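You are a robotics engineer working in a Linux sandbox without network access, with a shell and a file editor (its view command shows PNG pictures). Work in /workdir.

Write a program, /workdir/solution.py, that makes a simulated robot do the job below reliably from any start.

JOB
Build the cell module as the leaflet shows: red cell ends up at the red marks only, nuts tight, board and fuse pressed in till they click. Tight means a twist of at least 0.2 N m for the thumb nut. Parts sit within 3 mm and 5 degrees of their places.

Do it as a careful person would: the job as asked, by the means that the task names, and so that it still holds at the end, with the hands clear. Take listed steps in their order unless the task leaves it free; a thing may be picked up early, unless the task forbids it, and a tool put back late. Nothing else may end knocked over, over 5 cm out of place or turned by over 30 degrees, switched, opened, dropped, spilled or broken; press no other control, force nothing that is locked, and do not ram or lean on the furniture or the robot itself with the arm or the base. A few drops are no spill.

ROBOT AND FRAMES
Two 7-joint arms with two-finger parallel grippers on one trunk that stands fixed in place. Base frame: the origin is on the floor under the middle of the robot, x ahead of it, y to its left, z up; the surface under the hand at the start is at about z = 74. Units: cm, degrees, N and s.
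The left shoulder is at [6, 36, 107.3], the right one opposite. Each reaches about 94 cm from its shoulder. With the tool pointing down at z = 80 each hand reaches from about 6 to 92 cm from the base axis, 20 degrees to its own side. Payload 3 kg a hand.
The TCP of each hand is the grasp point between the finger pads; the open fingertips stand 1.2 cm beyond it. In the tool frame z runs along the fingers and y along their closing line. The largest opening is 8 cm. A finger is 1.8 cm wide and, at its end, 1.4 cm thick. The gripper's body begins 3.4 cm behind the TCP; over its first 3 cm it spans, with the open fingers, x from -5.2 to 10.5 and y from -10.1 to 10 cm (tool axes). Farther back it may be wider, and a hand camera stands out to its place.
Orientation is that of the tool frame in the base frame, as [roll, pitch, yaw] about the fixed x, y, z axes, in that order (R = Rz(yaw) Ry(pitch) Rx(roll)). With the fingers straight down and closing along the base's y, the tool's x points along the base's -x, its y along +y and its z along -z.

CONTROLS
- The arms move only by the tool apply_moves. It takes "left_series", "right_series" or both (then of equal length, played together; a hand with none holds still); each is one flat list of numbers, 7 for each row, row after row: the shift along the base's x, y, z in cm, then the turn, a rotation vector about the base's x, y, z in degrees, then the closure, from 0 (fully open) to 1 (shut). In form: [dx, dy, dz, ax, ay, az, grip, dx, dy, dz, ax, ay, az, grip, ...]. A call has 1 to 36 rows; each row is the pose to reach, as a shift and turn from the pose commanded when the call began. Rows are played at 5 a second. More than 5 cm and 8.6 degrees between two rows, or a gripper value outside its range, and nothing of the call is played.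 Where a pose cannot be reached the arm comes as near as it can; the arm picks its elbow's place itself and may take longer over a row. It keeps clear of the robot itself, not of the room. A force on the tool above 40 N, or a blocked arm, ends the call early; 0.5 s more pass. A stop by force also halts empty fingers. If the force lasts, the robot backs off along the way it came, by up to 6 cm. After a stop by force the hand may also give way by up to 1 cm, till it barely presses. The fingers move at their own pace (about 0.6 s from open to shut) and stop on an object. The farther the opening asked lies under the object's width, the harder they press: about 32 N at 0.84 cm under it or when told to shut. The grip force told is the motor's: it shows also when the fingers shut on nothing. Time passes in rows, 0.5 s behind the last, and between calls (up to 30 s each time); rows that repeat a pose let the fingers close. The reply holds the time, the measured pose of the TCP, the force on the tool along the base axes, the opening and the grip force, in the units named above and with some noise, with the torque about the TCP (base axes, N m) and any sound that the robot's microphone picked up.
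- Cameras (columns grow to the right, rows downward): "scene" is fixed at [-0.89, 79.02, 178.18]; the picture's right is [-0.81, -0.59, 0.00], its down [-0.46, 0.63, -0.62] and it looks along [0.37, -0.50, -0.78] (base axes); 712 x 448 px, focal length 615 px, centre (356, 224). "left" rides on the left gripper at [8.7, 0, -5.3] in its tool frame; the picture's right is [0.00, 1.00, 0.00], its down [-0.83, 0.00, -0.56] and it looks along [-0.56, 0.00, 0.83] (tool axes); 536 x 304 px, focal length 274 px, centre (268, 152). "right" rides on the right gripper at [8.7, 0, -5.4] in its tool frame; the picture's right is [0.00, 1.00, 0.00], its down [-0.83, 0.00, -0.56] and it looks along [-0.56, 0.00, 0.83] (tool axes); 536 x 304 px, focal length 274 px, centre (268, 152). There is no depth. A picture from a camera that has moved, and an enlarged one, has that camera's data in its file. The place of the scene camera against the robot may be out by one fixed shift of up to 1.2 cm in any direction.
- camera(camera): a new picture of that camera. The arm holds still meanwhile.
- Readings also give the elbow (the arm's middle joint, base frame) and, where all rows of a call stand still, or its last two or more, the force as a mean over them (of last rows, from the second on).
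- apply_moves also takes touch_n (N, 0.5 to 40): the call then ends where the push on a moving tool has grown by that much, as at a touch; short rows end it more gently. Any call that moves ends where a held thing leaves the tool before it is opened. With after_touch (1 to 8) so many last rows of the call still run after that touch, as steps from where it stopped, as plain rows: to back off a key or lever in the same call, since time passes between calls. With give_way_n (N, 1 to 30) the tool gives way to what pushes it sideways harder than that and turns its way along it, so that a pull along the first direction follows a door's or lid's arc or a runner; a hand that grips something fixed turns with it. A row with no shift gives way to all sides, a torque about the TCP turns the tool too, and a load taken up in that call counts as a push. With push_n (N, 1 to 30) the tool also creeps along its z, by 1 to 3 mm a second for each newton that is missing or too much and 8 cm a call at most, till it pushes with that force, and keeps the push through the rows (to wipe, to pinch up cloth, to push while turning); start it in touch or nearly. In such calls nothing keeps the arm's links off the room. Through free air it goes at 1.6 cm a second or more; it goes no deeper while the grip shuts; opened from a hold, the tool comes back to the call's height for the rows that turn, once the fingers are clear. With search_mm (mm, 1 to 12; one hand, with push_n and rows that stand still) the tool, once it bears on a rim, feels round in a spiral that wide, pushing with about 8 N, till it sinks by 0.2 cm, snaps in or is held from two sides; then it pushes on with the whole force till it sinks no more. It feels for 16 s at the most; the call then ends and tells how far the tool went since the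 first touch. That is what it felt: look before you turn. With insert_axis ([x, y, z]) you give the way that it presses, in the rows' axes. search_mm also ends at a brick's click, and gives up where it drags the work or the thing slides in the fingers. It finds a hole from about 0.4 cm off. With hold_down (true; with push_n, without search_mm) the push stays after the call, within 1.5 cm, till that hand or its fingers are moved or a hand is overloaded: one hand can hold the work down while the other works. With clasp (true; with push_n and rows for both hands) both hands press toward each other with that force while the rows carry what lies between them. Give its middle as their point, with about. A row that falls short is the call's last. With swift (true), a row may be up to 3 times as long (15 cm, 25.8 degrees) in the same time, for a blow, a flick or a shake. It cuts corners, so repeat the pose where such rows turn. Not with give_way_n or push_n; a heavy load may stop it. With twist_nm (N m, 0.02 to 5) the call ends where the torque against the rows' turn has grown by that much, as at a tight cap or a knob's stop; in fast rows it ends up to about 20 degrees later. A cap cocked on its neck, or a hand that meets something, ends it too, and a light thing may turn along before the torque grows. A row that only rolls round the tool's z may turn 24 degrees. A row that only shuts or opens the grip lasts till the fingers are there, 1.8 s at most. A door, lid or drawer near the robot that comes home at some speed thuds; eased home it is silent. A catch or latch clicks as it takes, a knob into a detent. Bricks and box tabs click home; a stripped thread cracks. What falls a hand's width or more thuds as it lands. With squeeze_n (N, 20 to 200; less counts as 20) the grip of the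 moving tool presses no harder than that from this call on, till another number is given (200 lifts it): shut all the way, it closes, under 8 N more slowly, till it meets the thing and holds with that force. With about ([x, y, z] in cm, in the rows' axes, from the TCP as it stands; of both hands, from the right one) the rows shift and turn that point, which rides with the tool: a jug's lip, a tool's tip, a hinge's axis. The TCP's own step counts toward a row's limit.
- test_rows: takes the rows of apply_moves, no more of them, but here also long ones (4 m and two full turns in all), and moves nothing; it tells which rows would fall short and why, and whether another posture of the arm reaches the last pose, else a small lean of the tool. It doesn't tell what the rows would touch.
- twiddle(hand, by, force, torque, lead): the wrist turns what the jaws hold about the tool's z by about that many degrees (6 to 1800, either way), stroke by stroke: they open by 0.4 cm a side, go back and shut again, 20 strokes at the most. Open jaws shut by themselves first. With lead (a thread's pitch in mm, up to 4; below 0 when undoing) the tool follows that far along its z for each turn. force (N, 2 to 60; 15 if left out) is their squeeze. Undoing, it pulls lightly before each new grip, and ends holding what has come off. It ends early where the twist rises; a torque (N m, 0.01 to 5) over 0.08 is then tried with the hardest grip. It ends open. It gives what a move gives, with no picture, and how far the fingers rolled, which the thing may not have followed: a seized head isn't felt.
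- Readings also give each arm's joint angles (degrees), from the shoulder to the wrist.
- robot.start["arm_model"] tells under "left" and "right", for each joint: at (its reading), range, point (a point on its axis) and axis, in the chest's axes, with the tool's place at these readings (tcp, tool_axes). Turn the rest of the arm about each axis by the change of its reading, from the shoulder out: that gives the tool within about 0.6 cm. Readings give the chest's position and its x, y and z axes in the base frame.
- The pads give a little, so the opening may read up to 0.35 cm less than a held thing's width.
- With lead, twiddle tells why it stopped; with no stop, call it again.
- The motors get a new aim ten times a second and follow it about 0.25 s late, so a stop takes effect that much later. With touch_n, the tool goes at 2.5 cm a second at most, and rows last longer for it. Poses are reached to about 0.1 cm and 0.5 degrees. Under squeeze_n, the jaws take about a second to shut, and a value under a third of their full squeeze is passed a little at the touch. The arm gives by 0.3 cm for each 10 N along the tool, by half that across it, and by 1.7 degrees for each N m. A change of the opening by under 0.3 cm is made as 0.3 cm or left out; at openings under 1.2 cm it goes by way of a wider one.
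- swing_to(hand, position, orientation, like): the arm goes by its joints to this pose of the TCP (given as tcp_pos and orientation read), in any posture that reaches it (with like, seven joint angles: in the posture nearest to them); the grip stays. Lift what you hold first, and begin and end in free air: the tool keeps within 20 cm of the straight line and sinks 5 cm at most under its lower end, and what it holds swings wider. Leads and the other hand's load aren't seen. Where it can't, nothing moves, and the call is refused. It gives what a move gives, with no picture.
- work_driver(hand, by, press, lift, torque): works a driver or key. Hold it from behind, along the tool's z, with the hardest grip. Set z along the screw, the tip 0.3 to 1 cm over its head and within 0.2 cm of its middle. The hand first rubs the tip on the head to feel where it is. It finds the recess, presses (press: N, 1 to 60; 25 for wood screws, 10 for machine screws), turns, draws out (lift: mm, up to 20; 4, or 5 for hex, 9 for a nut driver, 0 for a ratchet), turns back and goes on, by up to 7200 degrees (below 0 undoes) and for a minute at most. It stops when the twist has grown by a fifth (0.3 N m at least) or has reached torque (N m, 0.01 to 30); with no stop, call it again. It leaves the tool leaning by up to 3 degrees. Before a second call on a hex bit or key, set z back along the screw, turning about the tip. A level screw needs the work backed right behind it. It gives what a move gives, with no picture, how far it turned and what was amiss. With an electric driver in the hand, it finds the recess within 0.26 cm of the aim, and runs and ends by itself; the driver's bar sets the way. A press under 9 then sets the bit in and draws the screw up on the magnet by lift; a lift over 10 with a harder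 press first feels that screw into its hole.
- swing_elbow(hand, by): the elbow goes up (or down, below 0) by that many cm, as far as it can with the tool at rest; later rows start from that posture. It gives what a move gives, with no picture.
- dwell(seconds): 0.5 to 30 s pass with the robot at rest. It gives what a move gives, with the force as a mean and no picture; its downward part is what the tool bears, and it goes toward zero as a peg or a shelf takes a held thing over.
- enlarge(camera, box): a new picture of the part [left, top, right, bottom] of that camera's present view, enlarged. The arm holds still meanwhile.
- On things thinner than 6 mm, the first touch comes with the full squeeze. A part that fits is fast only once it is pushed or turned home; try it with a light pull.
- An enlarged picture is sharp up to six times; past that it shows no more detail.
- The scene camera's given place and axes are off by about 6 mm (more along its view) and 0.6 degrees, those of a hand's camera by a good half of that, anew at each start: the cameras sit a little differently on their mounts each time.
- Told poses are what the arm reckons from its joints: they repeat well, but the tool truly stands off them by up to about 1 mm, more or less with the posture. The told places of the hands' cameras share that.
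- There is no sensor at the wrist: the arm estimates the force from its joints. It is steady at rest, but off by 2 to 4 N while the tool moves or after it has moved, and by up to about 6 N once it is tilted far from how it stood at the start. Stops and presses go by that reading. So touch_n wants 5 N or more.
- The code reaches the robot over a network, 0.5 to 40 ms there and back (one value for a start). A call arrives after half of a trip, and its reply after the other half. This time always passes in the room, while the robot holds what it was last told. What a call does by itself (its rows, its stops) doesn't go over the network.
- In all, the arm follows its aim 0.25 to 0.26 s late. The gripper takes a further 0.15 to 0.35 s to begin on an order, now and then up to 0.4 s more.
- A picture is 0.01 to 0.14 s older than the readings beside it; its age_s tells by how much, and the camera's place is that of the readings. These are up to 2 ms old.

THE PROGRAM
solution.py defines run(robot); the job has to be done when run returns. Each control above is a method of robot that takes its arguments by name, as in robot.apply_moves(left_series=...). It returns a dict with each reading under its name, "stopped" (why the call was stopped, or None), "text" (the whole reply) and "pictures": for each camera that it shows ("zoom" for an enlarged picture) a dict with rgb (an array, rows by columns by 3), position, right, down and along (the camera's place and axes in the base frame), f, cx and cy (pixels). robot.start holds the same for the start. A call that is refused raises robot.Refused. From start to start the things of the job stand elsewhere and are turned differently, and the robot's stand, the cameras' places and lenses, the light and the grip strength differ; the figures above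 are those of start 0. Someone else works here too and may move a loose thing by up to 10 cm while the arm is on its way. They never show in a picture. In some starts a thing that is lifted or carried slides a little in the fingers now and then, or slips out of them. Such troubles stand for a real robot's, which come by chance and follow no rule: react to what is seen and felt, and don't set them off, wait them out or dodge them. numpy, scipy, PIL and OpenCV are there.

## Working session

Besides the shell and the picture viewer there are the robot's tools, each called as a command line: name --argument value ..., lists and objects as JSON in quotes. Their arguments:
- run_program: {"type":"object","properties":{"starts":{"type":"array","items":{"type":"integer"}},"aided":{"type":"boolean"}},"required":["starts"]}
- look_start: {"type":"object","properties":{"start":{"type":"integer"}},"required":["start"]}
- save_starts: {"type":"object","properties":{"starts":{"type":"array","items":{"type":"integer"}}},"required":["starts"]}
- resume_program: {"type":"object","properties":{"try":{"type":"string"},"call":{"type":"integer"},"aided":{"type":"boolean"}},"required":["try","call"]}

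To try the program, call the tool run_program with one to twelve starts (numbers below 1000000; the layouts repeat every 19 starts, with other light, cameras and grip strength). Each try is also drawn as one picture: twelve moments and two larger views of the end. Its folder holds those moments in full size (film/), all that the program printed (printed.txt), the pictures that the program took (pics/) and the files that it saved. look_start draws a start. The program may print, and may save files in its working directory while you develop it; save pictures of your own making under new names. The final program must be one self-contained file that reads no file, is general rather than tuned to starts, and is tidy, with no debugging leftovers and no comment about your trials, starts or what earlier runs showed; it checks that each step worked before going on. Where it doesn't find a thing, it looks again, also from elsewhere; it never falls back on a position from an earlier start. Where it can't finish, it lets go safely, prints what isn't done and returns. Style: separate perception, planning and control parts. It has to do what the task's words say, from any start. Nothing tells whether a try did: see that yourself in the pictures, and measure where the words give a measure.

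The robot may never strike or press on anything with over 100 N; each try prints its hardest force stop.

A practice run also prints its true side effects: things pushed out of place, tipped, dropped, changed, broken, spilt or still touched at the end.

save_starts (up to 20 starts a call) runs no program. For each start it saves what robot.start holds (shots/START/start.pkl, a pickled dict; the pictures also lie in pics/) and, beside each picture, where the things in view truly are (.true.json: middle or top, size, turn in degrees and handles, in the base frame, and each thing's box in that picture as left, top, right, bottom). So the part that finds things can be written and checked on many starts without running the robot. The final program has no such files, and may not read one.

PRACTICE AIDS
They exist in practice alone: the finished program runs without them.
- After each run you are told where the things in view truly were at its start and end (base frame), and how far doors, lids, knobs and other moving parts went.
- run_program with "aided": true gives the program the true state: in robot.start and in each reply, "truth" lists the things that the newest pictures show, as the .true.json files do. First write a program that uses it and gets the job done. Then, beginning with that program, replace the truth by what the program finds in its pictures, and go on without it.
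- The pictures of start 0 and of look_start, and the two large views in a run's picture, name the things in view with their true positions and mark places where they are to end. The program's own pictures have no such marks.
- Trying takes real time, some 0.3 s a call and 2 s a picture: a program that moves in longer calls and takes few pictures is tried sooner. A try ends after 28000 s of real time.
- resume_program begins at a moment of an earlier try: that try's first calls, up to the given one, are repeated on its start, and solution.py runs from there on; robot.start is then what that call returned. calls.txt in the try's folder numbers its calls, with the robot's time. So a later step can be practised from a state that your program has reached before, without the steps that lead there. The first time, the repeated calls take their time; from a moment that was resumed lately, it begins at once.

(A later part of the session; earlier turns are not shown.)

```bash
cd /workdir; cat src/50_plan.py
```

```text
# ======================================================================================
# Planning
# ======================================================================================

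DOWN = turn(y=180)
TIP = 1.2  # how far the fingertips stand beyond the TCP
RELEASE = 0.45  # how much wider than a thing the fingers open to let it go
TRAVEL_Z = TABLE_Z + 12.0  # the hands and their loads travel above this
CAMERA = shift(8.665, 0.0, -5.365) @ turn(y=-34.2) @ turn(z=90)  # a hand camera in its tool frame


@functools.lru_cache(maxsize=None)
def hand_shape(opening):
    return Shape(hand_prisms(opening, margin=0.15))


@functools.lru_cache(maxsize=None)
def finger_shape(opening):
    """The fingers as they hide things in the hand's own pictures."""
    return Shape(finger_prisms(opening, margin=0.2))


def hand_at(pose, opening):
    return Body(hand_shape(round(opening, 1)), pose)


def lowest(body):
    return apply(body.pose, body.shape.wire)[:, 2].min()


def clearance(scene, body, *without, most=1.0):
    """The gap between a body and everything else but the table, up to most."""
    points = apply(body.pose, body.shape.wire)
    low, high = points.min(0) - most, points.max(0) + most
    gap = most
    for other in scene.things(*without) + scene.room:
        corners = outline(other)
        if (corners.min(0) < high).all() and (corners.max(0) > low).all():
            gap = separation(body, other, gap)
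            if gap < 0:
                break
    return gap


def swing_and_yaw(pose):
    """Splits a tool pose into a level rotation vector, its tilt, and the yaw of the upright tool."""
    axis = np.cross(-UP, pose[:3, 2])
    swing = unit(axis) * (180.0 - tilt_of(pose))
    return swing, yaw_of(inverse(turn(*swing)) @ pose @ DOWN)


class Reach:
    """A rough model of an arm, to rank poses before the robot is asked about them."""

    WRIST, OFFSET, LIMB, MOST = 20.7, 8.8, 36.0, 70.0

    def __init__(self, model, chest):
        self.shoulder = np.array(model["point"][0]) + chest
        self.middle = -np.mean(model["range"][6]) * np.sign(np.dot(model["axis"][6], model["tool_axes"][2]))
        self.half_range = np.ptp(model["range"][6]) / 2

    def stretch(self, pose):
        """The distance from the shoulder to the wrist joint."""
        x, y, z = apply(inverse(pose), self.shoulder)
        return np.hypot(np.hypot(x, y) - self.OFFSET, z + self.WRIST)

    def roll(self, pose):
        """How far the last joint stands from the middle of its range."""
        wrist = apply(pose, [0.0, 0.0, -self.WRIST])
        line = self.shoulder - wrist
        rise = np.sqrt(max(self.LIMB ** 2 - self.stretch(pose) ** 2 / 4, 0.0))
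        elbow = wrist + line / 2 + rise * unit(UP - line * line[2] / (line @ line))
        return wrap(heading(apply(inverse(pose), elbow)) - self.middle)

    def strain(self, pose):
        """From 0 for an easy pose to infinity for one out of reach."""
        stretch, roll = self.stretch(pose), abs(self.roll(pose))
        if not 22.0 < stretch < self.MOST or roll > self.half_range - 12:
            return np.inf
        return (max(stretch - 62.0, 30.0 - stretch, 0.0) / 6) ** 2 + (roll / 150) ** 4

    def line(self, start, end, step=3.0, turn_step=12.0, eased=False):
        """Poses from start to end; the tool turns the way round that keeps the last joint in its range."""
        (swing, yaw), (last_swing, last_yaw) = swing_and_yaw(start), swing_and_yaw(end)
        round_shoulder = wrap(heading(end[:3, 3] - self.shoulder) - heading(start[:3, 3] - self.shoulder))
        expected = self.roll(end) - self.roll(start) + round_shoulder
        spin = expected + wrap(last_yaw - yaw - expected)
        size = max(length(end[:3, 3] - start[:3, 3]) / step, (abs(spin) + length(last_swing - swing)) / turn_step)
        if eased:
            count = int(size + 2.5)
            speeds = np.minimum(np.minimum(np.arange(count), np.arange(count)[::-1]) * 0.4 + 0.3, 1.0)
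            while speeds.sum() < size:
                speeds = np.insert(speeds, len(speeds) // 2, 1.0)
        else:
            speeds = np.ones(int(size) + 1)
        return [shift(*(start[:3, 3] + part * (end[:3, 3] - start[:3, 3]))) @ turn(*(swing + part * (last_swing - swing)))
                @ turn(z=yaw + part * spin) @ DOWN for part in np.cumsum(speeds) / speeds.sum()]


Load = namedtuple("Load", "shape hold")  # hold is its pose in the tool frame


def moving_bodies(pose, opening, load):
    return [hand_at(pose, opening)] + ([Body(load.shape, pose @ load.hold)] if load else [])


def above(pose, opening, load=None):
    """The pose, lifted straight up to the height for travel."""
    return raised(pose, max(0.0, TRAVEL_Z - min(lowest(body) for body in moving_bodies(pose, opening, load))))


def routes(scene, reach, start, end, opening, load=None, without=()):
    """Lists of corners that lead from start to end clear of everything: up, across and down."""
    first, last = above(start, opening, load), above(end, opening, load)
    for lift, back in ((0, 0), (4, 0), (0, 12), (9, 0), (6, 16), (16, 0), (16, 16)):
        corners = [raised(first, lift), raised(last, lift)]
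        if back:
            across = reach.line(*corners)
            corners.insert(1, shift(x=-back) @ across[len(across) // 2])
        samples = [pose for one, other in zip(corners, corners[1:]) for pose in reach.line(one, other, 2.5, 15.0)]
        bodies = [body for pose in samples for body in moving_bodies(pose, opening, load)]
        wanted = min(1.0, *(clearance(scene, hand_at(pose, opening), *without) - 0.2 for pose in (first, last)))
        if all(lowest(body) > TRAVEL_Z - 2.5 and clearance(scene, body, *without) >= wanted for body in bodies):
            yield corners + [end]


def view_pose(target, distance, yaw, lean):
    """The tool pose from which the hand camera looks at a point from that far."""
    camera = tool_pose([0, 0, 0], yaw, lean) @ CAMERA
    return tool_pose(target - distance * camera[:3, 2] - camera[:3, 3], yaw, lean)


def off_table(tool, width):
    """The tool pose, lifted as far as the fingertips need to clear the table."""
    tips = list(itertools.product((-0.9, 0.9), (-width / 2 - 1.7, width / 2 + 1.7), (TIP,)))
    return raised(tool, max(0.0, TABLE_Z + 0.12 - apply(tool, tips)[:, 2].min()))


class Grip(namedtuple("Grip", "point along width spin lean askew roll aside cost", defaults=[0.0] * 6)):
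    """A way to take a thing. The TCP goes to a point of it, and the tool's yaw stands spin degrees from its
    axis number along. Gripped askew, the thing turns to the pads; aside moves the TCP along the tool's x and up."""

    def on(self, pose):
        yaw = self.spin + self.askew + (0.0 if self.along is None else heading(pose[:3, self.along]))
        tool = tool_pose(apply(pose, self.point), yaw) @ shift(self.aside, 0.0, -1.6 * abs(self.aside))
        return off_table(tool @ turn(x=self.roll) @ turn(y=self.lean), self.width)

    def opening(self):
        """How wide the fingers stand on the way down."""
        askew = np.radians(abs(self.askew))
        return min(8.0, self.width / np.cos(askew) + 1.8 * np.tan(askew) + 0.7)


WIDTHS = {CELL: 2 * CELL_RADIUS, NUT: 2 * NUT_RADIUS, BAR: BAR_WIDTH, BOARD: 3.3,
          SHORT_STRIP: STRIP_WIDTH, LONG_STRIP: STRIP_WIDTH, FUSE: FUSE_WIDTH}


def upright_grips(thing):
    """Grips from above on a thing that stands as it will be mounted."""
    kind = thing.kind
    if not kind.symmetry:
        height = np.sign(thing.pose[2, 2]) * (CELL_LENGTH / 2 - 0.15) if kind is CELL else TIP + 0.25
        return [Grip((0, 0, height), None, WIDTHS[kind], spin) for spin in range(-180, 180, 15)]
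    if kind is FUSE:
        return [Grip((0, 0, FUSE_HEIGHT - 0.3), 0, FUSE_THICKNESS, spin) for spin in (0, 180)]
    places, height = {BAR: ((0, 2, -2), 0.13), BOARD: ((0, 1, -1), 0.13),
                      SHORT_STRIP: ((0, 2, -2), 0.6), LONG_STRIP: ((0, 2, -2, 7.7), 0.6)}[kind]
    return [Grip((x, 0, TIP + height), 0, WIDTHS[kind], spin, cost=abs(x) / 4) for x in places for spin in (0, 180)]


def righting_grips(thing, end):
    """Slanted grips on a lying cell or fuse, after which it can be turned with that end (1 or -1) up."""
    tilt = np.degrees(np.arccos(end * thing.pose[2, 2]))
    places, most = ((2.4, 1.2), (48, 30)) if thing.kind is CELL else ((1.8,), (50, 32))
    if thing.kind is CELL and tilt < 60:
        places = (CELL_LENGTH / 2 - 0.15, *places)
    return [Grip((0, 0, end * z), 2, WIDTHS[thing.kind], spin + (180 if end < 0 else 0), sense * min(tilt, lean), cost=number / 2)
            for number, z in enumerate(places) for spin, sense, lean in zip((0, 180), (1, -1), most)]


def shifting_grips(thing):
    """All grips that can take a thing out of a tight spot and put it down elsewhere as it lies."""
    kind, width = thing.kind, WIDTHS[thing.kind]
    if not is_lying(thing) and (kind is FUSE or not kind.symmetry):
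        return [grip._replace(lean=lean, cost=abs(lean) / 20) for grip in upright_grips(thing) for lean in (0, 25, -20)]
    if kind is CELL:
        along, points = 2, [(0, 0, z) for z in (0, 1.3, -1.3, 2.6, -2.6)]
    elif kind is FUSE:
        along, points = 2, [(0, 0, 1.0), (0, 0, 1.6)]
    else:
        reach = min(kind.shape.high[0] - 1.0, 7.0)
        along, points = 0, [(x, 0, TIP) for x in np.linspace(-reach, reach, 5)]
    askews = (0, 11, -11, 22, -22) if kind is FUSE else (0, 15, -15, 30, -30, 42, -42)
    grips = [Grip(point, along, width, spin, lean, askew, roll)
             for point, spin, lean, askew, roll in itertools.product(
                 points, (0, 180), (0, 22, -22, 45), askews, (0, 12, -12) if kind is CELL else (0,))]
    if kind is CELL:
        grips += [Grip((0, 0, 0), 2, CELL_LENGTH, spin, lean, askew, 0, aside)
                  for spin, lean, askew, aside in itertools.product(
                      (90, -90), (0, 12, -12, 24, -24), (0, 8, -8), (0, 0.3, -0.3, 0.6, -0.6))]
    if kind is FUSE:
        grips += [Grip((0, 0, (FUSE_HEIGHT - BLADE_LENGTH) / 2), 2, FUSE_HEIGHT + BLADE_LENGTH, spin, 0, askew)
                  for spin, askew in itertools.product((90, -90), askews)]
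    return [grip._replace(cost=length(np.multiply(grip.point, [1, 0, kind is CELL])) / 3 + abs(grip.askew) / 12 + abs(grip.lean) / 25
                          + abs(grip.roll) / 8 + 2 * abs(grip.aside) + 0.5 * (grip.spin % 180 != 0)) for grip in grips]


def held_pose(thing, grip, tool):
    """The thing's pose in the tool frame once the pads have centred and squared it."""
    hold = inverse(tool) @ thing.pose
    point = apply(hold, grip.point)
    if thing.kind.symmetry or abs(hold[1, 2]) > 0.75:
        axis = hold[:3, np.abs(hold[1, :3]).argmax()]
        square = aligning(axis, axis * [0, 1, 0])
    else:
        square = aligning(hold[:3, 2], hold[:3, 2] * [1, 0, 1])
    return shift(*point * [1, 0, 1]) @ square @ shift(*-point) @ hold


def tool_for(kind, goal, hold, near):
    """The tool pose, of those like near, that puts the held thing at its goal."""
    if kind.symmetry:
        options = [goal @ turn(z=spin) @ inverse(hold) for spin in range(0, 360, kind.symmetry)]
        return min(options, key=lambda pose: length(rotation_between(near, pose)))
    turned = aligning((near @ hold)[:3, 2], goal[:3, 2]) @ near
    return shift(*(goal[:3, 3] - (turned @ hold)[:3, 3])) @ turned


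def tools_for(kind, goal, hold, step=15):
    """All tool poses that put the held thing at its goal."""
    first = goal @ inverse(hold)
    if not kind.symmetry and abs(goal[2, 2]) > 0.9:
        goal = shift(*goal[:3, 3]) @ turn(z=wrap(yaw_of(goal) - swing_and_yaw(first)[1])) @ shift(*-goal[:3, 3]) @ goal
    return [goal @ turn(z=spin) @ inverse(hold) for spin in range(0, 360, kind.symmetry or step)]


def levelled(thing):
    """The thing as it would rest on a level top at the origin, turned as little as it takes."""
    pose = shift(*-thing.position) @ thing.pose
    if thing.kind is CELL and is_lying(thing):
        pose = aligning(pose[:3, 2], pose[:3, 2] * [1, 1, 0]) @ pose
    else:
        axis = np.abs(pose[2, :3]).argmax()
        pose = aligning(pose[:3, axis] * np.sign(pose[2, axis]), UP) @ pose
    return raised(pose, -lowest(Body(thing.shape, pose)))


class Seat(namedtuple("Seat", "name kind support relative entry")):
    """The place of a part, relative to the base or the clamp bar. It first meets them entry cm above it."""

    def holder(self, scene):
        return scene.base if self.support is BASE else scene.stand if self.support is STAND else scene.mounted_of(BAR)[0]

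    def pose(self, scene):
        return self.holder(scene).pose @ self.relative


IN_STAND = Seat("fuse in its stand", FUSE, STAND, shift(z=STAND_TOP), BLADE_LENGTH)


def assembly_order(base, shoulder):
    """The seats in the leaflet's order. Each row is filled toward the shoulder, so that the camera sees the next pocket."""
    pockets = sorted(POCKETS, key=lambda pocket: (pocket.y, -length(apply(base.pose, [pocket.x, 0, 0]) - shoulder)))
    cells = [Seat(f"cell {round(x / PITCH) + 4} of the {'long' if y < 0 else 'short'} row", CELL, BASE,
                  shift(x, y, CELL_FOOT + CELL_LENGTH / 2) @ turn(x=0 if red_up else 180), POCKET_RIM - CELL_FOOT)
             for x, y, red_up in pockets]
    strip_z = SHOULDER_Z - STRIP_HEIGHT
    nut_z = SHOULDER_Z + BAR_HEIGHT
    return cells + [
        Seat("blue strip", SHORT_STRIP, BASE, shift(-PITCH / 2, ROW_Y, strip_z), 0.6),
        Seat("orange strip", LONG_STRIP, BASE, shift(0.0, -ROW_Y, strip_z), 0.6),
        Seat("clamp bar", BAR, BASE, shift(z=SHOULDER_Z), STUD_TOP - SHOULDER_Z),
        Seat("first nut", NUT, BAR, shift(-STUD_X, 0.0, BAR_HEIGHT), STUD_TOP - nut_z),
        Seat("second nut", NUT, BAR, shift(STUD_X, 0.0, BAR_HEIGHT), STUD_TOP - nut_z),
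        Seat("board", BOARD, BAR, shift(BOARD_X, 0.0, PAD_TOP), 0.6),
        Seat("fuse", FUSE, BAR, shift(HOLDER_X, 0.0, HOLDER_TOP) @ turn(z=90), BLADE_LENGTH)]


Pick = namedtuple("Pick", "cost arm grip pose hold")
Move = namedtuple("Move", "cost arm thing grip pick place goal seat")  # seat is None for a spot on the table


class Planner:
    """Chooses the arm, the grip and the poses for moving a thing."""

    LEAST_GAP = 0.05

    def __init__(self, scene, arms, failed):
        self.scene, self.arms, self.failed, self.gaps = scene, arms, failed, {}

    def cost(self, arm, pose, opening, thing):
        """How awkward a pose of the hand is; infinite where it is out of reach or touches something."""
        strain = arm.reach.strain(pose)
        if strain == np.inf:
            return strain
        key = (thing, round(opening, 1), *np.round(pose[:3].ravel(), 2))
        if key not in self.gaps:
            hand = hand_at(pose, opening)
            self.gaps[key] = clearance(self.scene, hand, thing, most=0.6) if lowest(hand) > TABLE_Z else -1.0
        gap = self.gaps[key]
        return strain + 6 * (0.6 - gap) ** 2 if gap > self.LEAST_GAP else np.inf

    def picks(self, thing, grips, most=16):
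        """The best ways to take the thing, some for each arm."""
        picks = []
        for arm in self.arms:
            own = []
            for grip in sorted(grips, key=lambda one: one.cost):
                if len(own) >= most and grip.cost > own[most - 1].cost:
                    break
                pose = grip.on(thing.pose)
                across = max(0.0, -np.sign(arm.reach.shoulder[1]) * pose[1, 3])
                tries = sum(move.arm is arm and length(offset_from(move.pick, pose) / [1, 1, 1, 20, 20, 20]) < 0.6
                            for move in self.failed)
                cost = grip.cost + self.cost(arm, pose, grip.opening(), thing) + across / 10 + 0.5 * arm.parked + tries ** 2
                if cost < np.inf and separation(hand_at(pose, grip.opening()), thing) > 0:
                    own = sorted([*own, Pick(cost, arm, grip, pose, held_pose(thing, grip, pose))], key=lambda pick: pick.cost)
            picks += own[:most]
        return picks

    def places(self, arm, thing, hold, width, goal):
        """(cost, pose) for each pose of the hand that sets the held thing at its goal."""
        for pose in tools_for(thing.kind, goal, hold):
            lifted = off_table(pose, width)
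            if tilt_of(pose) > 115 and lifted[2, 3] - pose[2, 3] < 0.35:
                cost = self.cost(arm, lifted, width + RELEASE, thing)
                if cost < np.inf:
                    yield cost, lifted

    def moves(self, thing, picks, goal, seat=None):
        moves = []
        for cost, arm, grip, pick, hold in picks:
            for more, place in self.places(arm, thing, hold, grip.width, goal):
                turning = abs(arm.reach.roll(place) - arm.reach.roll(pick)) / 300
                if thing.kind is not CELL or not seat or abs(place[:3, 0] @ self.scene.base.pose[:3, 0]) > 0.99:
                    moves.append(Move(cost + more + turning, arm, thing, grip, pick, place, goal, seat))
        return moves

    def free_spots(self, thing, room, most):
        """Points of the table with that much room round them, those near the thing and the module first."""
        scene = self.scene
        xs, ys = (np.arange(low + room + 1, high - room - 1, 2.0) for low, high in zip(scene.low, scene.high))
        spots = np.array(list(itertools.product(xs, ys))).reshape(-1, 2)
        taken = np.vstack([apply(other.pose, other.shape.wire[::3])[:, :2] for other in scene.things(thing)])
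        gaps = cKDTree(taken).query(spots)[0]
        away = np.linalg.norm(spots - (thing.position[:2] + scene.base.position[:2]) / 2, axis=1)
        chosen = []
        for index in np.argsort(away / 8 - np.minimum(gaps, 9)):
            spot = spots[index]
            if gaps[index] > room and spot[0] < scene.leaflet.position[0] - room and all(length(spot - other) > 5 for other in chosen):
                chosen.append(spot)
        return chosen[:most]

    def table_goals(self, thing, rest, most=8):
        """Poses on free parts of the table in which the thing rests in that way."""
        turns = [0] if not thing.kind.symmetry and abs(rest[2, 2]) > 0.9 else sorted(range(-150, 181, 30), key=abs)
        for (x, y), yaw in itertools.product(self.free_spots(thing, 4.0, most), turns):
            goal = flat_pose(x, y, yaw) @ rest
            body = Body(thing.shape, goal)
            corners = outline(body)[:, :2]
            on_table = (corners > self.scene.low + 2).all() and (corners < self.scene.high - 2).all()
            if on_table and clearance(self.scene, body, thing, most=2.0) >= 2.0:
                yield goal

    def shifting(self, thing, seat):
        """(grips, goals, seat) for putting the thing elsewhere as it rests; a cell with the wrong end up is laid down."""
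        if thing.kind is CELL and seat and thing.pose[2, 2] * seat.relative[2, 2] < 0 and not is_lying(thing):
            grips = [grip._replace(point=np.multiply(grip.point, 0.7), lean=-42) for grip in upright_grips(thing)]
            return grips, self.table_goals(thing, CELL.rests[2]), None
        return shifting_grips(thing), self.table_goals(thing, levelled(thing)), None

    def righting(self, thing, seat):
        """(grips, goals, seat) for standing up a lying cell on the table, or the fuse in its stand."""
        if is_lying(thing) and thing.kind is FUSE and self.scene.stand:
            return righting_grips(thing, 1), [IN_STAND.pose(self.scene)], IN_STAND
        if is_lying(thing) and thing.kind is CELL:
            end = np.sign(seat.relative[2, 2])
            return righting_grips(thing, end), self.table_goals(thing, CELL.rests[int(end < 0)]), None
        return [], [], None

    def first_moves(self, thing, seat, stages, held=()):
        """Moves that begin a way through the stages to the seat. held is the pick of a thing already in a hand."""
        if not stages:
            goal = seat.pose(self.scene)
            grips = upright_grips(thing) if thing.pose[:3, 2] @ goal[:3, 2] > 0.9 else []
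            if thing.kind in (CELL, FUSE) and is_lying(thing):
                grips = righting_grips(thing, np.sign(goal[2, 2]))
            return self.moves(thing, held or self.picks(thing, grips), goal, seat)
        grips, goals, stop = stages[0](thing, seat)
        start, picks, found = thing.pose, held or self.picks(thing, grips), []
        for goal in goals if picks else ():
            thing.pose = goal
            after = [move.cost for move in self.first_moves(thing, seat, stages[1:])] if seat else [0.0]
            thing.pose = start
            moves = after and self.moves(thing, picks, goal, stop)
            if moves:
                found.append([move._replace(cost=move.cost + min(after)) for move in moves])
            if len(found) >= 8:
                break
        return sum(found, [])

    def ways(self, things, seat, held=()):
        """Lists of moves that take one of the things toward the seat; the first lists get there in the fewest moves."""
        for stages in ((), (self.righting,), (self.shifting,), (self.shifting, self.righting)):
            for group in (things[:3], things[3:]):
                yield [move for thing in group for move in self.first_moves(thing, seat, stages, held)]

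    def clearing(self, things, held=()):
        """Moves that only put one of the things on a free part of the table."""
        yield [move for thing in things for move in self.first_moves(thing, None, (self.shifting,), held)]

    def choices(self, seat, start_over=False):
        """Lists of moves toward filling the seat, the best first. What lies in the way is dealt with before."""
        goal, blocking = seat.pose(self.scene), self.scene.in_the_way()
        things = sorted((thing for thing in self.scene.loose if thing.kind is seat.kind),
                        key=lambda thing: length(thing.position - goal[:3, 3]))
        fitting = [thing for thing in things if thing.pose[:3, 2] @ goal[:3, 2] > -0.9]
        held = [Pick(0.0, arm, arm.grip, arm.pose, arm.hold) for arm in self.arms if arm.load]
        if held:
            load = held[0].arm.load
            going_on = load.kind is seat.kind and not start_over and not blocking
            lists = [self.ways([load] if going_on else [], seat, held), self.clearing([load], held)]
        else:
            lists = [self.ways([thing for thing in fitting if blocking == [thing]], seat), self.clearing(blocking),
                     self.ways(fitting or things, seat)]
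        return (sorted(moves, key=lambda move: move.cost) for moves in itertools.chain(*lists) if moves)
```

```bash
cd /workdir; cat src/70_job.py; cat dev/h3.py dev/h2.py dev/h_common.py dev/build.sh
```

```text
# ======================================================================================
# The job
# ======================================================================================

MOUNT_DOUBT = [0.2, 0.2, 0.5, 0.3, 0.3, 0.3]
MOST_SETBACKS = 8
PADS = Shape(pad_prisms(), spacing=0.08)


class Job:
    def __init__(self, robot):
        self.scene = Scene()
        self.arms = [Arm(robot, side, self.scene) for side in ("left", "right")]
        self.seats, self.failed = [], []

    def use(self, arm):
        for other in self.arms:
            if other is not arm:
                other.park()
        return arm

    def planner(self):
        return Planner(self.scene, self.arms, self.failed)

    # Looking

    def view_from(self, arm, poses, points=None):
        """Pictures from those of the poses that the arm can go to."""
        pictures = []
        for pose in poses:
            clear = clearance(self.scene, hand_at(pose, 8.0), most=1.5) >= 1.5 and arm.reach.strain(pose) < np.inf
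            route = clear and self.use(arm).way_to(pose, 8.0)
            if route:
                arm.travel(pose, 8.0, route)
                pictures.append(arm.look(points))
        return pictures

    def overview(self, nudge=0.0):
        """Pictures of the whole table from above."""
        (near, right), (_, left) = self.scene.low, self.scene.high
        pictures = []
        for arm, end in zip(self.arms, (left, right)):
            middle = (left + right) / 2
            spots = [(12, 0.2, 24), (12, 0.62, 24), (25, 0.62, 16)]
            poses = [view_pose(np.array([near + x + nudge + 47 * np.tan(np.radians(34 - lean)), middle + part * (end - middle), TABLE_Z]),
                               47 / np.cos(np.radians(34 - lean)), 0.0, lean) for x, part, lean in spots]
            pictures += self.view_from(arm, poses)
        return pictures

    def calibrate(self, arm):
        """Finds how the hand camera truly sits, from its own fingers and from the base while the wrist turns over it."""
        base, pictures, gauges = self.scene.base, [], []
        spot = base.position + 17.0 * UP
        easy = -arm.reach.roll(tool_pose(spot))
        for spin in (-100, 0, 100):
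            for picture in self.view_from(arm, [tool_pose(spot, easy + spin)], outline(base)):
                pictures.append(picture)
                gauges.append((arm.look(), Body(PADS, arm.pose)))
                gauges[-1][0].riders.clear()
        spreads = {base: [0.5, 0.5, 0.1, 0.1, 0.1, 1.0], arm.mount: MOUNT_DOUBT}
        fit(pictures, spreads, self.scene.things(), reach=0.7, rounds=8, gauges=gauges)
        share = fit(pictures, spreads, self.scene.things(), reach=0.1, rounds=3, gauges=gauges)
        print("calibrated", arm.side, "bias", arm.bias, len(pictures), "%.2f" % share, np.array([agreement([p], [b]) for p, b in gauges]), offset_from(np.eye(4), arm.mount.pose), base.position, np.array([yaw_of(base.pose), tilt_of(base.pose)]))  #D
        base.pose = flat_pose(*base.position[:2], yaw_of(base.pose))
        if len(pictures) < 2 or share < 0.4:
            raise Lost("the base")

    def get_to_know(self):
        """Finds the table, and on it the base, calibrates the hand cameras and finds everything else."""
        first = []
        for arm in self.arms:
            arm.parked = True
        for arm in self.arms:
            arm.travel(view_pose(np.array([52.0, 0.7 * arm.reach.shoulder[1], TABLE_Z]), 54.0, 0.0, 22.0), 8.0)
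            first.append(arm.look())
        self.scene.set_table(*Finder(first).find_table())
        pictures = self.overview()
        self.scene.read_frame(pictures)
        for arm in self.arms[::-1]:
            self.calibrate(arm)
        self.scene.read(pictures)
        self.seats = assembly_order(self.scene.base, self.arms[0].reach.shoulder)

    def survey(self, nudge=0.0):
        self.scene.read(self.overview(nudge), [arm.load for arm in self.arms if arm.load])

    def find_again(self, arm, thing, yaw):
        """Takes a close look at a loose thing and its surroundings; at one that has fallen, from more sides."""
        strange = self.scene.strange_area(arm.look())
        pictures = [arm.look(outline(thing), margin=1.0)]
        if is_lying(thing) or thing.astray:
            poses = [view_pose(thing.position, 24.0, yaw + spin, lean) for spin, lean in ((-20, -8.0), (20, 32.0))]
            pictures += self.view_from(arm, poses, outline(thing))
        before = thing.pose  #D
        share = fit(pictures, {thing: resting_doubt(thing, 0.4)}, self.scene.things(), reach=0.6, rounds=8)
        if share < 0.45 and len(pictures) > 1:
            thing.pose = self.scene.finder(pictures, thing).best_near(thing, 0.7, 15.0).pose
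            share = agreement(pictures, [thing], self.scene.things())
        print("  look", thing.kind.name, len(pictures), "strange %.1f share %.2f" % (strange, share), thing.position - before[:3, 3], thing.position, "%.0f" % tilt_of(thing.pose))  #D
        if share < 0.45 or strange > 2.0:
            raise Lost(f"the {thing.kind.name}" if share < 0.45 else "a thing that was moved")

    def check_hold(self, arm):
        """Measures how the load sits in the fingers, between which it may have slid or swung."""
        load, expected = arm.load, arm.load.pose
        for size in (1.0, 10.0):
            picture = arm.look(outline(load), margin=0.3 + 0.2 * size)
            picture.riders.pop()
            spreads = doubt(arm.hold, [0.08, 0.03, 0.15, 0.3, 1.5, 0.3], pivot=0.4 * UP)
            if size > 1:
                wide = doubt(arm.hold, [0.6, 0.03, 1.2, 0.5, 12.0, 0.5], pivot=0.4 * UP)
                load.pose = hunt(self.scene.finder([picture]).canvases, load, wide)
            share = fit([picture], {load: spreads}, self.scene.things(), reach=0.2, rounds=8)
            print("  hold %.2f" % share, (inverse(arm.pose) @ load.pose)[:3, 3] - arm.hold[:3, 3], rotation_between(arm.hold, inverse(arm.pose) @ load.pose))  #D
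            if share > 0.55:
                arm.hold = inverse(arm.pose) @ load.pose
                return
        load.pose = expected
        raise Lost(f"the {load.kind.name} in the fingers")

    def check_place(self, holder, pictures):
        """Measures where the module, the clamp bar on it or the fuse stand is."""
        scene, target, parts = self.scene, holder, [holder]
        if holder is scene.base:
            target, parts = Thing(scene.module_kind(vague=[CELL]), holder.pose), [holder, *scene.mounted]
        spreads = doubt(holder.pose, [0.2, 0.2, 0.04, 0.05, 0.05, 0.5])
        before = holder.pose  #D
        share = fit(pictures, {target: spreads}, scene.things(*parts), reach=0.4, rounds=8)
        print("  place", holder.kind.name, len(pictures), "%.2f" % share, offset_from(before, target.pose))  #D
        if share < 0.45:
            raise Lost(f"the {holder.kind.name}")
        holder.pose = target.pose
        if holder is not scene.stand:
            scene.keep_together(holder)

    def side_views(self, arm, point, distance):
        """Two pictures of the module from its long side that faces the robot."""
        across = wrap(2 * heading(self.scene.base.pose[:3, 1])) / 2
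        poses = [view_pose(point, distance, across + spin, 8.0) for spin in (-25, 25)]
        return self.view_from(arm, poses, np.vstack([outline(self.scene.base)]))

    def inspect(self, arm, thing):
        """Measures how a part that was just mounted sits, and takes it for loose if it is not in its seat."""
        scene, spreads = self.scene, {}
        if thing.kind is CELL:
            pictures = [arm.look(outline(thing))]
        else:
            pictures = self.side_views(arm, scene.base.position + 6 * UP, 24.0)
            spreads = {part: doubt(part.pose, [0.1, 0.1, 0.05, 0.3, 0.3, 0.5])
                       for part in [scene.base, *scene.mounted] if part.kind is not CELL}
        spreads[thing] = doubt(thing.pose, [0.15, 0.15, 0.1, 1.0, 1.0, 1.0])
        fit(pictures, spreads, scene.things(), reach=0.4, rounds=8)
        scene.mounted = {part: inverse(scene.base.pose) @ part.pose for part in scene.mounted}
        share, error = agreement(pictures, [thing], scene.things()), offset_from(thing.seat.pose(scene), thing.pose)
        print("  inspect", len(pictures), "%.2f" % share, error)  #D
        if share < 0.4 or length(error[:3]) > 0.3 or length(error[3:5]) > 3.5:
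            scene.unmount(thing)
            raise Lost(f"the {thing.kind.name}, which is not in its seat")

    # Moving things

    def first_feasible(self, seat, start_over):
        """The best move toward the seat that its arm can follow, with the route to its start."""
        for moves in self.planner().choices(seat, start_over):
            for move in moves[:3] + moves[3:60:6]:
                arm, grip = self.use(move.arm), move.grip
                load = arm.carried() or Load(move.thing.shape, held_pose(move.thing, grip, move.pick))
                poses = [above(move.place, grip.width, load), move.place]
                if not arm.load:
                    poses = [above(move.pick, grip.opening()), move.pick, above(move.pick, grip.width, load), *poses]
                if arm.way_to(poses[0], grip.opening(), then=poses[1:]):
                    return move
        raise Lost(f"a way to take the {seat.kind.name}")

    def take(self, move):
        arm, thing, grip = move.arm, move.thing, move.grip
        yaw = swing_and_yaw(move.pick)[1]
        arm.travel(above(tool_pose(move.pick[:3, 3], yaw), 8.0), 8.0)
        self.find_again(arm, thing, yaw)
        pick = grip.on(thing.pose)
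        hand = hand_at(pick, grip.opening())
        if clearance(self.scene, hand, thing) < 0:
            raise Lost(f"the room round the {thing.kind.name}")
        arm.travel(above(pick, grip.opening()), grip.opening())
        arm.descend(raised(pick, outline(thing)[:, 2].max() + 0.5 - lowest(hand)))
        if arm.creep(pick, 0.35) and arm.pose[2, 3] - pick[2, 3] > 0.25:
            raise Lost(f"the room round the {thing.kind.name}")
        arm.set_opening(0.0)
        print("  gripped", arm.side, arm.opening, np.round(grip[0], 1), grip[1:], (arm.pose[:3, 3] - pick[:3, 3]))  #D
        if not -0.5 < arm.opening - grip.width < 0.25:
            arm.set_opening(grip.opening())
            raise Lost(f"the {thing.kind.name}")
        arm.load, arm.grip, arm.hold = thing, grip, held_pose(thing, grip, arm.pose)
        self.scene.loose.remove(thing)
        arm.follow([raised(arm.pose, 1.5)])

    def let_go(self, arm):
        """Opens the fingers as far as there is room, and lifts the hand."""
        thing, arm.load = arm.load, None
        wider = [min(8.0, arm.grip.width + more) for more in (2.0, 1.0)]
        arm.set_opening(next((opening for opening in wider if clearance(self.scene, hand_at(arm.pose, opening)) > 0.3
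                              and lowest(hand_at(arm.pose, opening)) > TABLE_Z + 0.05), arm.grip.width + RELEASE))
        arm.follow([raised(arm.pose, 1.5), above(arm.pose, arm.opening)])
        return thing

    def put_down(self, arm, goal, near):
        """Sets the load down on a free spot of the table."""
        def place():
            return off_table(tool_for(arm.load.kind, goal, arm.hold, near), arm.grip.width)

        arm.travel(above(place(), arm.opening, arm.carried()))
        if self.scene.strange_area(arm.look()) > 2.0:
            raise Lost("a thing that was moved")
        self.check_hold(arm)
        arm.descend(raised(place(), 0.8))
        met = arm.creep(raised(place(), -0.1), 0.12)
        print("  put down", met, arm.pose[2, 3] - place()[2, 3])  #D
        thing = self.let_go(arm)
        thing.pose, thing.astray = goal, False
        self.scene.loose.append(thing)

    def line_up(self, arm, seat, near):
        """Brings the load just over its seat, by close looks at both. Gives the hand's pose with the load home."""
        def place():
            return tool_for(seat.kind, seat.pose(self.scene), arm.hold, near)

        holder, hover = seat.holder(self.scene), above(place(), arm.opening, arm.carried())
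        views = [hover]
        if seat.kind is not CELL:
            across = holder.pose[:3, 1] * (12.0 if seat.support is BASE else 6.0)
            views = [shift(*side * across) @ raised(hover, 3.0) for side in (-1, 1)]
        self.check_place(holder, self.view_from(arm, views, outline(holder)))
        arm.travel(above(place(), arm.opening, arm.carried()))
        self.check_hold(arm)
        arm.descend(raised(place(), seat.entry + 0.6))
        if seat.kind is CELL:
            spot = seat.pose(self.scene)[:3, 3]
            self.check_place(holder, [arm.look(spot + list(itertools.product((-5, 5), (-5, 5), (-3,))))])
        arm.follow([raised(place(), seat.entry + 0.3)])
        return place()

    def lower_in(self, arm, seat, home):
        """Lowers the load into its seat, and feels for the way in if it bears on a rim. Gives how high it stays."""
        met = arm.creep(raised(home, seat.entry - 0.3), 0.1) or arm.creep(raised(home, -0.2), 0.15)
        print("  seat", met, "%.2f" % (arm.pose[2, 3] - home[2, 3]), arm.reply[arm.side + "_wrist_force"], arm.pose[:2, 3] - home[:2, 3])  #D
        if arm.pose[2, 3] - home[2, 3] > 0.4 and seat.support is BASE:
            arm.feel(10.0, radius=0.3)
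            print("  felt", "%.2f" % (arm.pose[2, 3] - home[2, 3]), arm.reply[arm.side + "_wrist_force"], arm.pose[:2, 3] - home[:2, 3])  #D
        return arm.pose[2, 3] - home[2, 3]

    def deliver(self, move):
        arm, seat = move.arm, move.seat
        if not seat:
            return self.put_down(arm, move.goal, move.place)
        home = self.line_up(arm, seat, move.place)
        if self.lower_in(arm, seat, home) > 0.4:
            raise Lost(f"the seat of the {seat.name}")
        thing = self.let_go(arm)
        if seat is IN_STAND:
            thing.pose = seat.pose(self.scene)
            self.scene.loose.append(thing)
        else:
            self.scene.mount(thing, seat)
            self.inspect(arm, thing)

    def advance(self, seat, start_over):
        """Makes one move toward filling the seat."""
        move = self.first_feasible(seat, start_over)
        self.failed.append(move)
        if not move.arm.load:
            self.take(move)
        self.deliver(move)
        self.failed.pop()

    def recover(self, setbacks):
        """Lifts the hands clear, lets things come to rest and looks at the whole table anew."""
        for arm in self.arms:
            arm.withdraw()
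        self.arms[0].call("dwell", seconds=2.0)
        self.survey(nudge=(0.0, 4.0, -4.0)[setbacks % 3])

    def build(self):
        """Fills the seats in their order, and gives up after too many setbacks in a row."""
        setbacks, in_doubt = 0, False
        while self.scene.empty(self.seats) and setbacks < MOST_SETBACKS:
            seat = self.scene.empty(self.seats)[0]
            try:
                if in_doubt:
                    self.recover(setbacks - 1)
                    in_doubt = False
                else:
                    self.advance(seat, start_over=setbacks > 1)
            except Lost as lost:
                print(f"At the {seat.name}: looking again for {lost}.")
                setbacks, in_doubt = setbacks + 1, True
            if not in_doubt and not self.scene.empty([seat]):
                setbacks = 0
def run(robot):
    robot,job,done=begin(robot)
    seat=job.scene.empty(job.seats)[0]
    move=job.first_feasible(seat,False);arm=move.arm
    job.take(move);home=job.line_up(arm,seat,move.place);save_state(job,robot,0);print('call',robot.n)
    job.lower_in(arm,seat,home)
    arm.look(outline(arm.load),1.5)
    nut,arm.load=arm.load,None
    for k in range(4):
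        arm.call('twiddle',hand=arm.side,by=1800,force=15,torque=0.3,lead=1.0)
        print(arm.reply['text'][:700]);print('height',arm.pose[:3,3]-home[:3,3],swing_and_yaw(arm.pose),swing_and_yaw(home),arm.opening)
        arm.look(outline(nut),1.5)
    print({k:v for k,v in arm.reply.items() if k not in('pictures','text','truth')})
def run(robot):
    t0=time.time();robot,job,done=begin(robot);adv,rec=job.advance,job.recover
    if done<0: job.recover(0)
    if 'PRE' in globals(): PRE(job)
    class Done(Exception): pass
    def advance(seat,**kw):
        save_state(job,robot,0)
        k=[s.name for s in job.seats].index(seat.name)
        if k>=UPTO: raise Done
        print('==',k,seat.name,'call',robot.n,'real %.0f'%(time.time()-t0));adv(seat,**kw)
    def recover(n):
        save_state(job,robot,-1);print('== recover',n,'call',robot.n)
        if n>=globals().get('MOSTREC',3): raise Done
        rec(n);print('   loose',[(t.kind.name,*np.round(t.position,1).tolist(),round(tilt_of(t.pose))) for t in job.scene.loose])
    job.advance,job.recover=advance,recover
    try: job.build();save_state(job,robot,0)
    except Done: pass
    print('END call',robot.n,[s.name for s in job.scene.empty(job.seats)][:1])


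# ---- dev harness
import pickle, time, traceback, base64, zlib
np.set_printoptions(precision=2, suppress=True, linewidth=200)
_fit, _count = fit, [0]
_nm = lambda b: getattr(getattr(b, 'kind', None), 'name', None)
_K = {k.name: k for k in list(globals().values()) if isinstance(k, Kind)}
def _pic(p):
    return dict(rgb=p.rgb, f=p.focal, cx=p.centre[0], cy=p.centre[1], position=p.told[:3, 3], right=p.told[:3, 0], down=p.told[:3, 1], along=p.told[:3, 2], mount=p.mount.pose, tool=p.riders[0].pose, open=-2 * p.riders[0].shape.low[1] - 5.4, riders=[(_nm(b), b.pose) for b in p.riders[1:]])
def fit(pictures, spreads, others=(), reach=0.6, rounds=6, **k):
    before = {t: t.pose for t in spreads}
    share = _fit(pictures, spreads, others, reach, rounds, **k)
    if 0 < len(pictures) <= 3 and rounds > 6 or k:
        _count[0] += 1
        bodies = [t for t in spreads if isinstance(t, Body)]
        print('  [%d]' % _count[0], end='')
        pickle.dump(dict(pics=[_pic(p) for p in pictures],
                         free=[(_nm(b).replace('module', 'base'), before[b], b.pose, spreads[b]) for b in bodies], others=[(_nm(b), b.pose) for b in others if b not in bodies and _nm(b)], reach=reach), open('fit%03d.pkl' % _count[0], 'wb'))
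    return share
class Counted:
    def __init__(self, robot, state=None):
        self._r, self.n, self.Refused = robot, 0, robot.Refused
        self.start = dict(robot.start)
        if state:
            self.start.update(state['start']); self.n = state['n']
    def __getattr__(self, name):
        def f(**k):
            self.n += 1
            r = getattr(self._r, name)(**k)
            self.last = r
            if name == 'test_rows' and 'fall short' in r['text']: print('   call', self.n, 'test:', r['text'][:260])
            if r.get('stopped') or r.get('sound'): print('   call', self.n, name, 'STOP', (r.get('stopped') or '').replace('the force on the tool changed by as much as was asked; the commanded pose now lies on the row\'s line, as far along as the tool got', 'touch'), '| sound', r.get('sound'))
            return r
        return f
def save_state(job, robot, done):
    S = job.scene; T = lambda t: t and (t.kind.name, t.pose)
    p0 = robot.start['pictures']
    st = dict(measured=1, n=robot.n, done=done, low=S.low, high=S.high, fixed=[T(t) for t in (S.leaflet, S.base, S.tray, S.stand)], loose=[T(t) for t in S.loose], mounted=[T(t) for t in S.mounted], seats=[t.seat.name for t in S.mounted], order=[t.name for t in job.seats],
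              arms=[dict(mount=a.mount.pose, bias=a.bias, parked=a.parked, asked=a.asked, load=T(a.load), hold=a.hold, grip=a.grip and tuple(a.grip)) for a in job.arms],
              start=dict(arm_model=robot.start['arm_model'], pictures={k: dict(f=p0[k]['f'], position=[0,0,0], right=[1,0,0], down=[0,1,0], along=[0,0,1], rgb=np.zeros(p0[k]['rgb'].shape[:2] + (0,))) for k in ('left', 'right')}))
    pickle.dump(st, open('state%04d.pkl' % robot.n, 'wb'))
def begin(robot):
    st = pickle.loads(zlib.decompress(base64.b64decode(STATE))) if 'STATE' in globals() else None
    robot = Counted(robot, st); job = Job(robot); S = job.scene
    if not st:
        job.get_to_know(); save_state(job, robot, 0)
        print(S.low, S.high, len(S.things()), 'things')
        return robot, job, 0
    T = lambda t: t and Thing(_K[t[0]], t[1])
    S.set_table(st['low'], st['high']); S.leaflet, S.base, S.tray, S.stand = map(T, st['fixed']); S.loose = list(map(T, st['loose']))
    N = {t.name: t for t in assembly_order(S.base, job.arms[0].reach.shoulder)}; job.seats = [N[n] for n in st['order']]
    for t, n in zip(st['mounted'], st['seats']):
        x = T(t); S.mount(x, N[n])
        if st.get('measured'): x.pose = t[1]; S.mounted[x] = inverse(S.base.pose) @ t[1]
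    for a, d in zip(job.arms, st['arms']):
        a.bias = d['bias']; a.read(robot.start)
        a.mount.pose, a.parked, a.asked, a.load, a.hold, a.grip = d['mount'], d['parked'], d['asked'], T(d['load']), d['hold'], d['grip'] and Grip(*d['grip'])
    return robot, job, st['done']
#!/bin/bash
# build.sh [harness [upto [state.pkl]]]: solution.py = src/*.py (+ dev harness); without harness the #D lines are stripped
cd /workdir
if [ -n "$1" ]; then cat src/*.py dev/h_common.py dev/$1.py > solution.py; echo "UPTO=${2:-99}" >> solution.py
  if [ -n "$3" ]; then python3 -c "import sys,zlib,base64;print('STATE=',base64.b64encode(zlib.compress(open(sys.argv[1],'rb').read())))" $3 >> solution.py; fi
else cat src/*.py | grep -v '#D$' > solution.py; fi
python3 dev/lint.py; wc -l solution.py
```

```bash
cd /workdir; cat dev/mont.py; python3 dev/mont.py v/a.png 2 1.0 runs/022_start9/pics/{597,602,605,608,611,614}_zoom.png; head -c 2500 runs/022_start9/printed.txt; grep -n -i "twiddle" runs/022_start9/calls.txt | cut -c1-400
```

```text
import sys,cv2,numpy as np
# usage: mont.py out cols scale files...
out=sys.argv[1];cols=int(sys.argv[2]);sc=float(sys.argv[3]);fs=sys.argv[4:]
ims=[]
for f in fs:
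    rot=f.endswith('@'); f=f.rstrip('@')
    im=cv2.imread(f)
    if rot: im=im[::-1,::-1].copy()
    im=cv2.resize(im,None,fx=sc,fy=sc,interpolation=cv2.INTER_CUBIC if sc>=1 else cv2.INTER_AREA)
    cv2.putText(im,f.split('/')[-1][:-4],(4,14),0,0.45,(0,255,255),1); ims.append(im)
H=max(i.shape[0] for i in ims);W=max(i.shape[1] for i in ims)
rows=-(-len(ims)//cols);M=np.zeros((rows*H,cols*W,3),np.uint8)
for k,i in enumerate(ims): M[k//cols*H:k//cols*H+i.shape[0],k%cols*W:k%cols*W+i.shape[1]]=i
cv2.imwrite(out,M)
  [1]  look nut 1 strange 0.0 share 0.73 [-0.12  0.05  0.02] [45.43 -4.9  74.02] 0
  gripped right 2.48 [0.  0.  1.4] (None, 2.6, 60, 0.0, 0.0, 0.0, 0.0, 0.0) [-0.03 -0.05 -0.07]
  [2]  place clamp bar 2 0.73 [ 0.06  0.02 -0.03 -0.    0.    0.12]
  [3]  hold 0.61 [ 0.   0.  -0.1] [ 0.   -0.3   0.01]
call 551
   call 553 apply_moves STOP stopped in row 4 (right hand): touch | sound None
  seat True 0.73 [-1.7, 1.4, 1.2] [-0.04  0.04]
time_s: 738.2
left_tcp_pos: [42.01, 46.8, 111.99]
left_orientation: [179.8, -0.2, -179.9]
left_wrist_force: [-0.4, -1.6, -0.6]
left_mean force: [-0.2, -1.58, -0.4]
left_moment: [0.09, -0.09, -0.12]
left_grip_width: 2.55
left_finger_force: 0.0
left_joint angles: [118.2, 42.0, -142.7, 141.7, 24.5, 75.4, -38.9]
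left_elbow: [2.7, 19.31, 135.2]
right_tcp_pos: [58.91, -2.31, 85.2]
right_orientation: [179.5, -0.1, 82.1]
right_wrist_force: [-2.7, 1.5, -0.2]
right_mean force: [-2.85, 1.36, -0.24]
right_moment: [-0.15, -0.31, 0.0]
right_grip_width: 3.88
right_finger_force: 0.0
right_joint angles: [53.5, 32.7, -22.0, 109.9, 17.8, 40.3, 119.0]
right_elbow: [22.52, -18.88, 129.81]
chest position: [0.01, 
height [-0.06 -0.03  0.48] (array([ 0.03, -0.51,  0.  ]), -97.90043633519285) (array([ 0.15, -0.97,  0.  ]), 52.73932896941706) 3.88
time_s: 799.8
left_tcp_pos: [42.01, 46.8, 111.99]
left_orientation: [179.8, -0.2, -179.9]
left_wrist_force: [-0.5, -1.4, -1.1]
left_mean force: [-0.44, -1.36, -0.9]
left_moment: [0.1, -0.2, 0.01]
left_grip_width: 2.55
left_finger_force: 0.2
left_joint angles: [118.0, 42.1, -142.6, 141.7, 24.6, 75.4, -39.0]
left_elbow: [2.8, 19.19, 135.1]
right_tcp_pos: [58.95, -2.26, 84.95]
right_orientation: [179.7, 0.1, 81.9]
right_wrist_force: [-1.0, 1.4, 1.8]
right_mean force: [-0.93, 1.35, 1.81]
right_moment: [-0.15, -0.11, 0.14]
right_grip_width: 3.88
right_finger_force: 0.1
right_joint angles: [54.6, 33.4, -23.1, 109.5, 18.8, 40.7, 118.7]
right_elbow: [22.42, -18.48, 129.49]
chest position: [0.01, -0.
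height [-0.02  0.02  0.23] (array([-0.14, -0.28,  0.  ]), -98.09973819994762) (array([ 0.15, -0.97,  0.  ]), 52.73932896941706) 3.88
   call 559 twiddle STOP it turns too hard, or the strokes slip, at about 0.24 N m | sound None
time_s: 847.9
left_tcp_pos: [42.01, 46.8, 111.99]
left_orientation: [179.8, -0.2, -179.9]
left_wrist_force: [-1.2, -0.5, -2.0]
left_mean force: [-1.29, -0.42, -1.86]
left_moment: [0.07, -0.23, 0.05]
left_grip_width: 2.55
left_finger_force: 0.1
left_joint angles: [117.9, 42.1, -142.5, 141.7, 24.6, 7555:555 738.2 s twiddle
557:557 799.8 s twiddle
559:559 847.9 s twiddle
561:561 916.5 s twiddle
```

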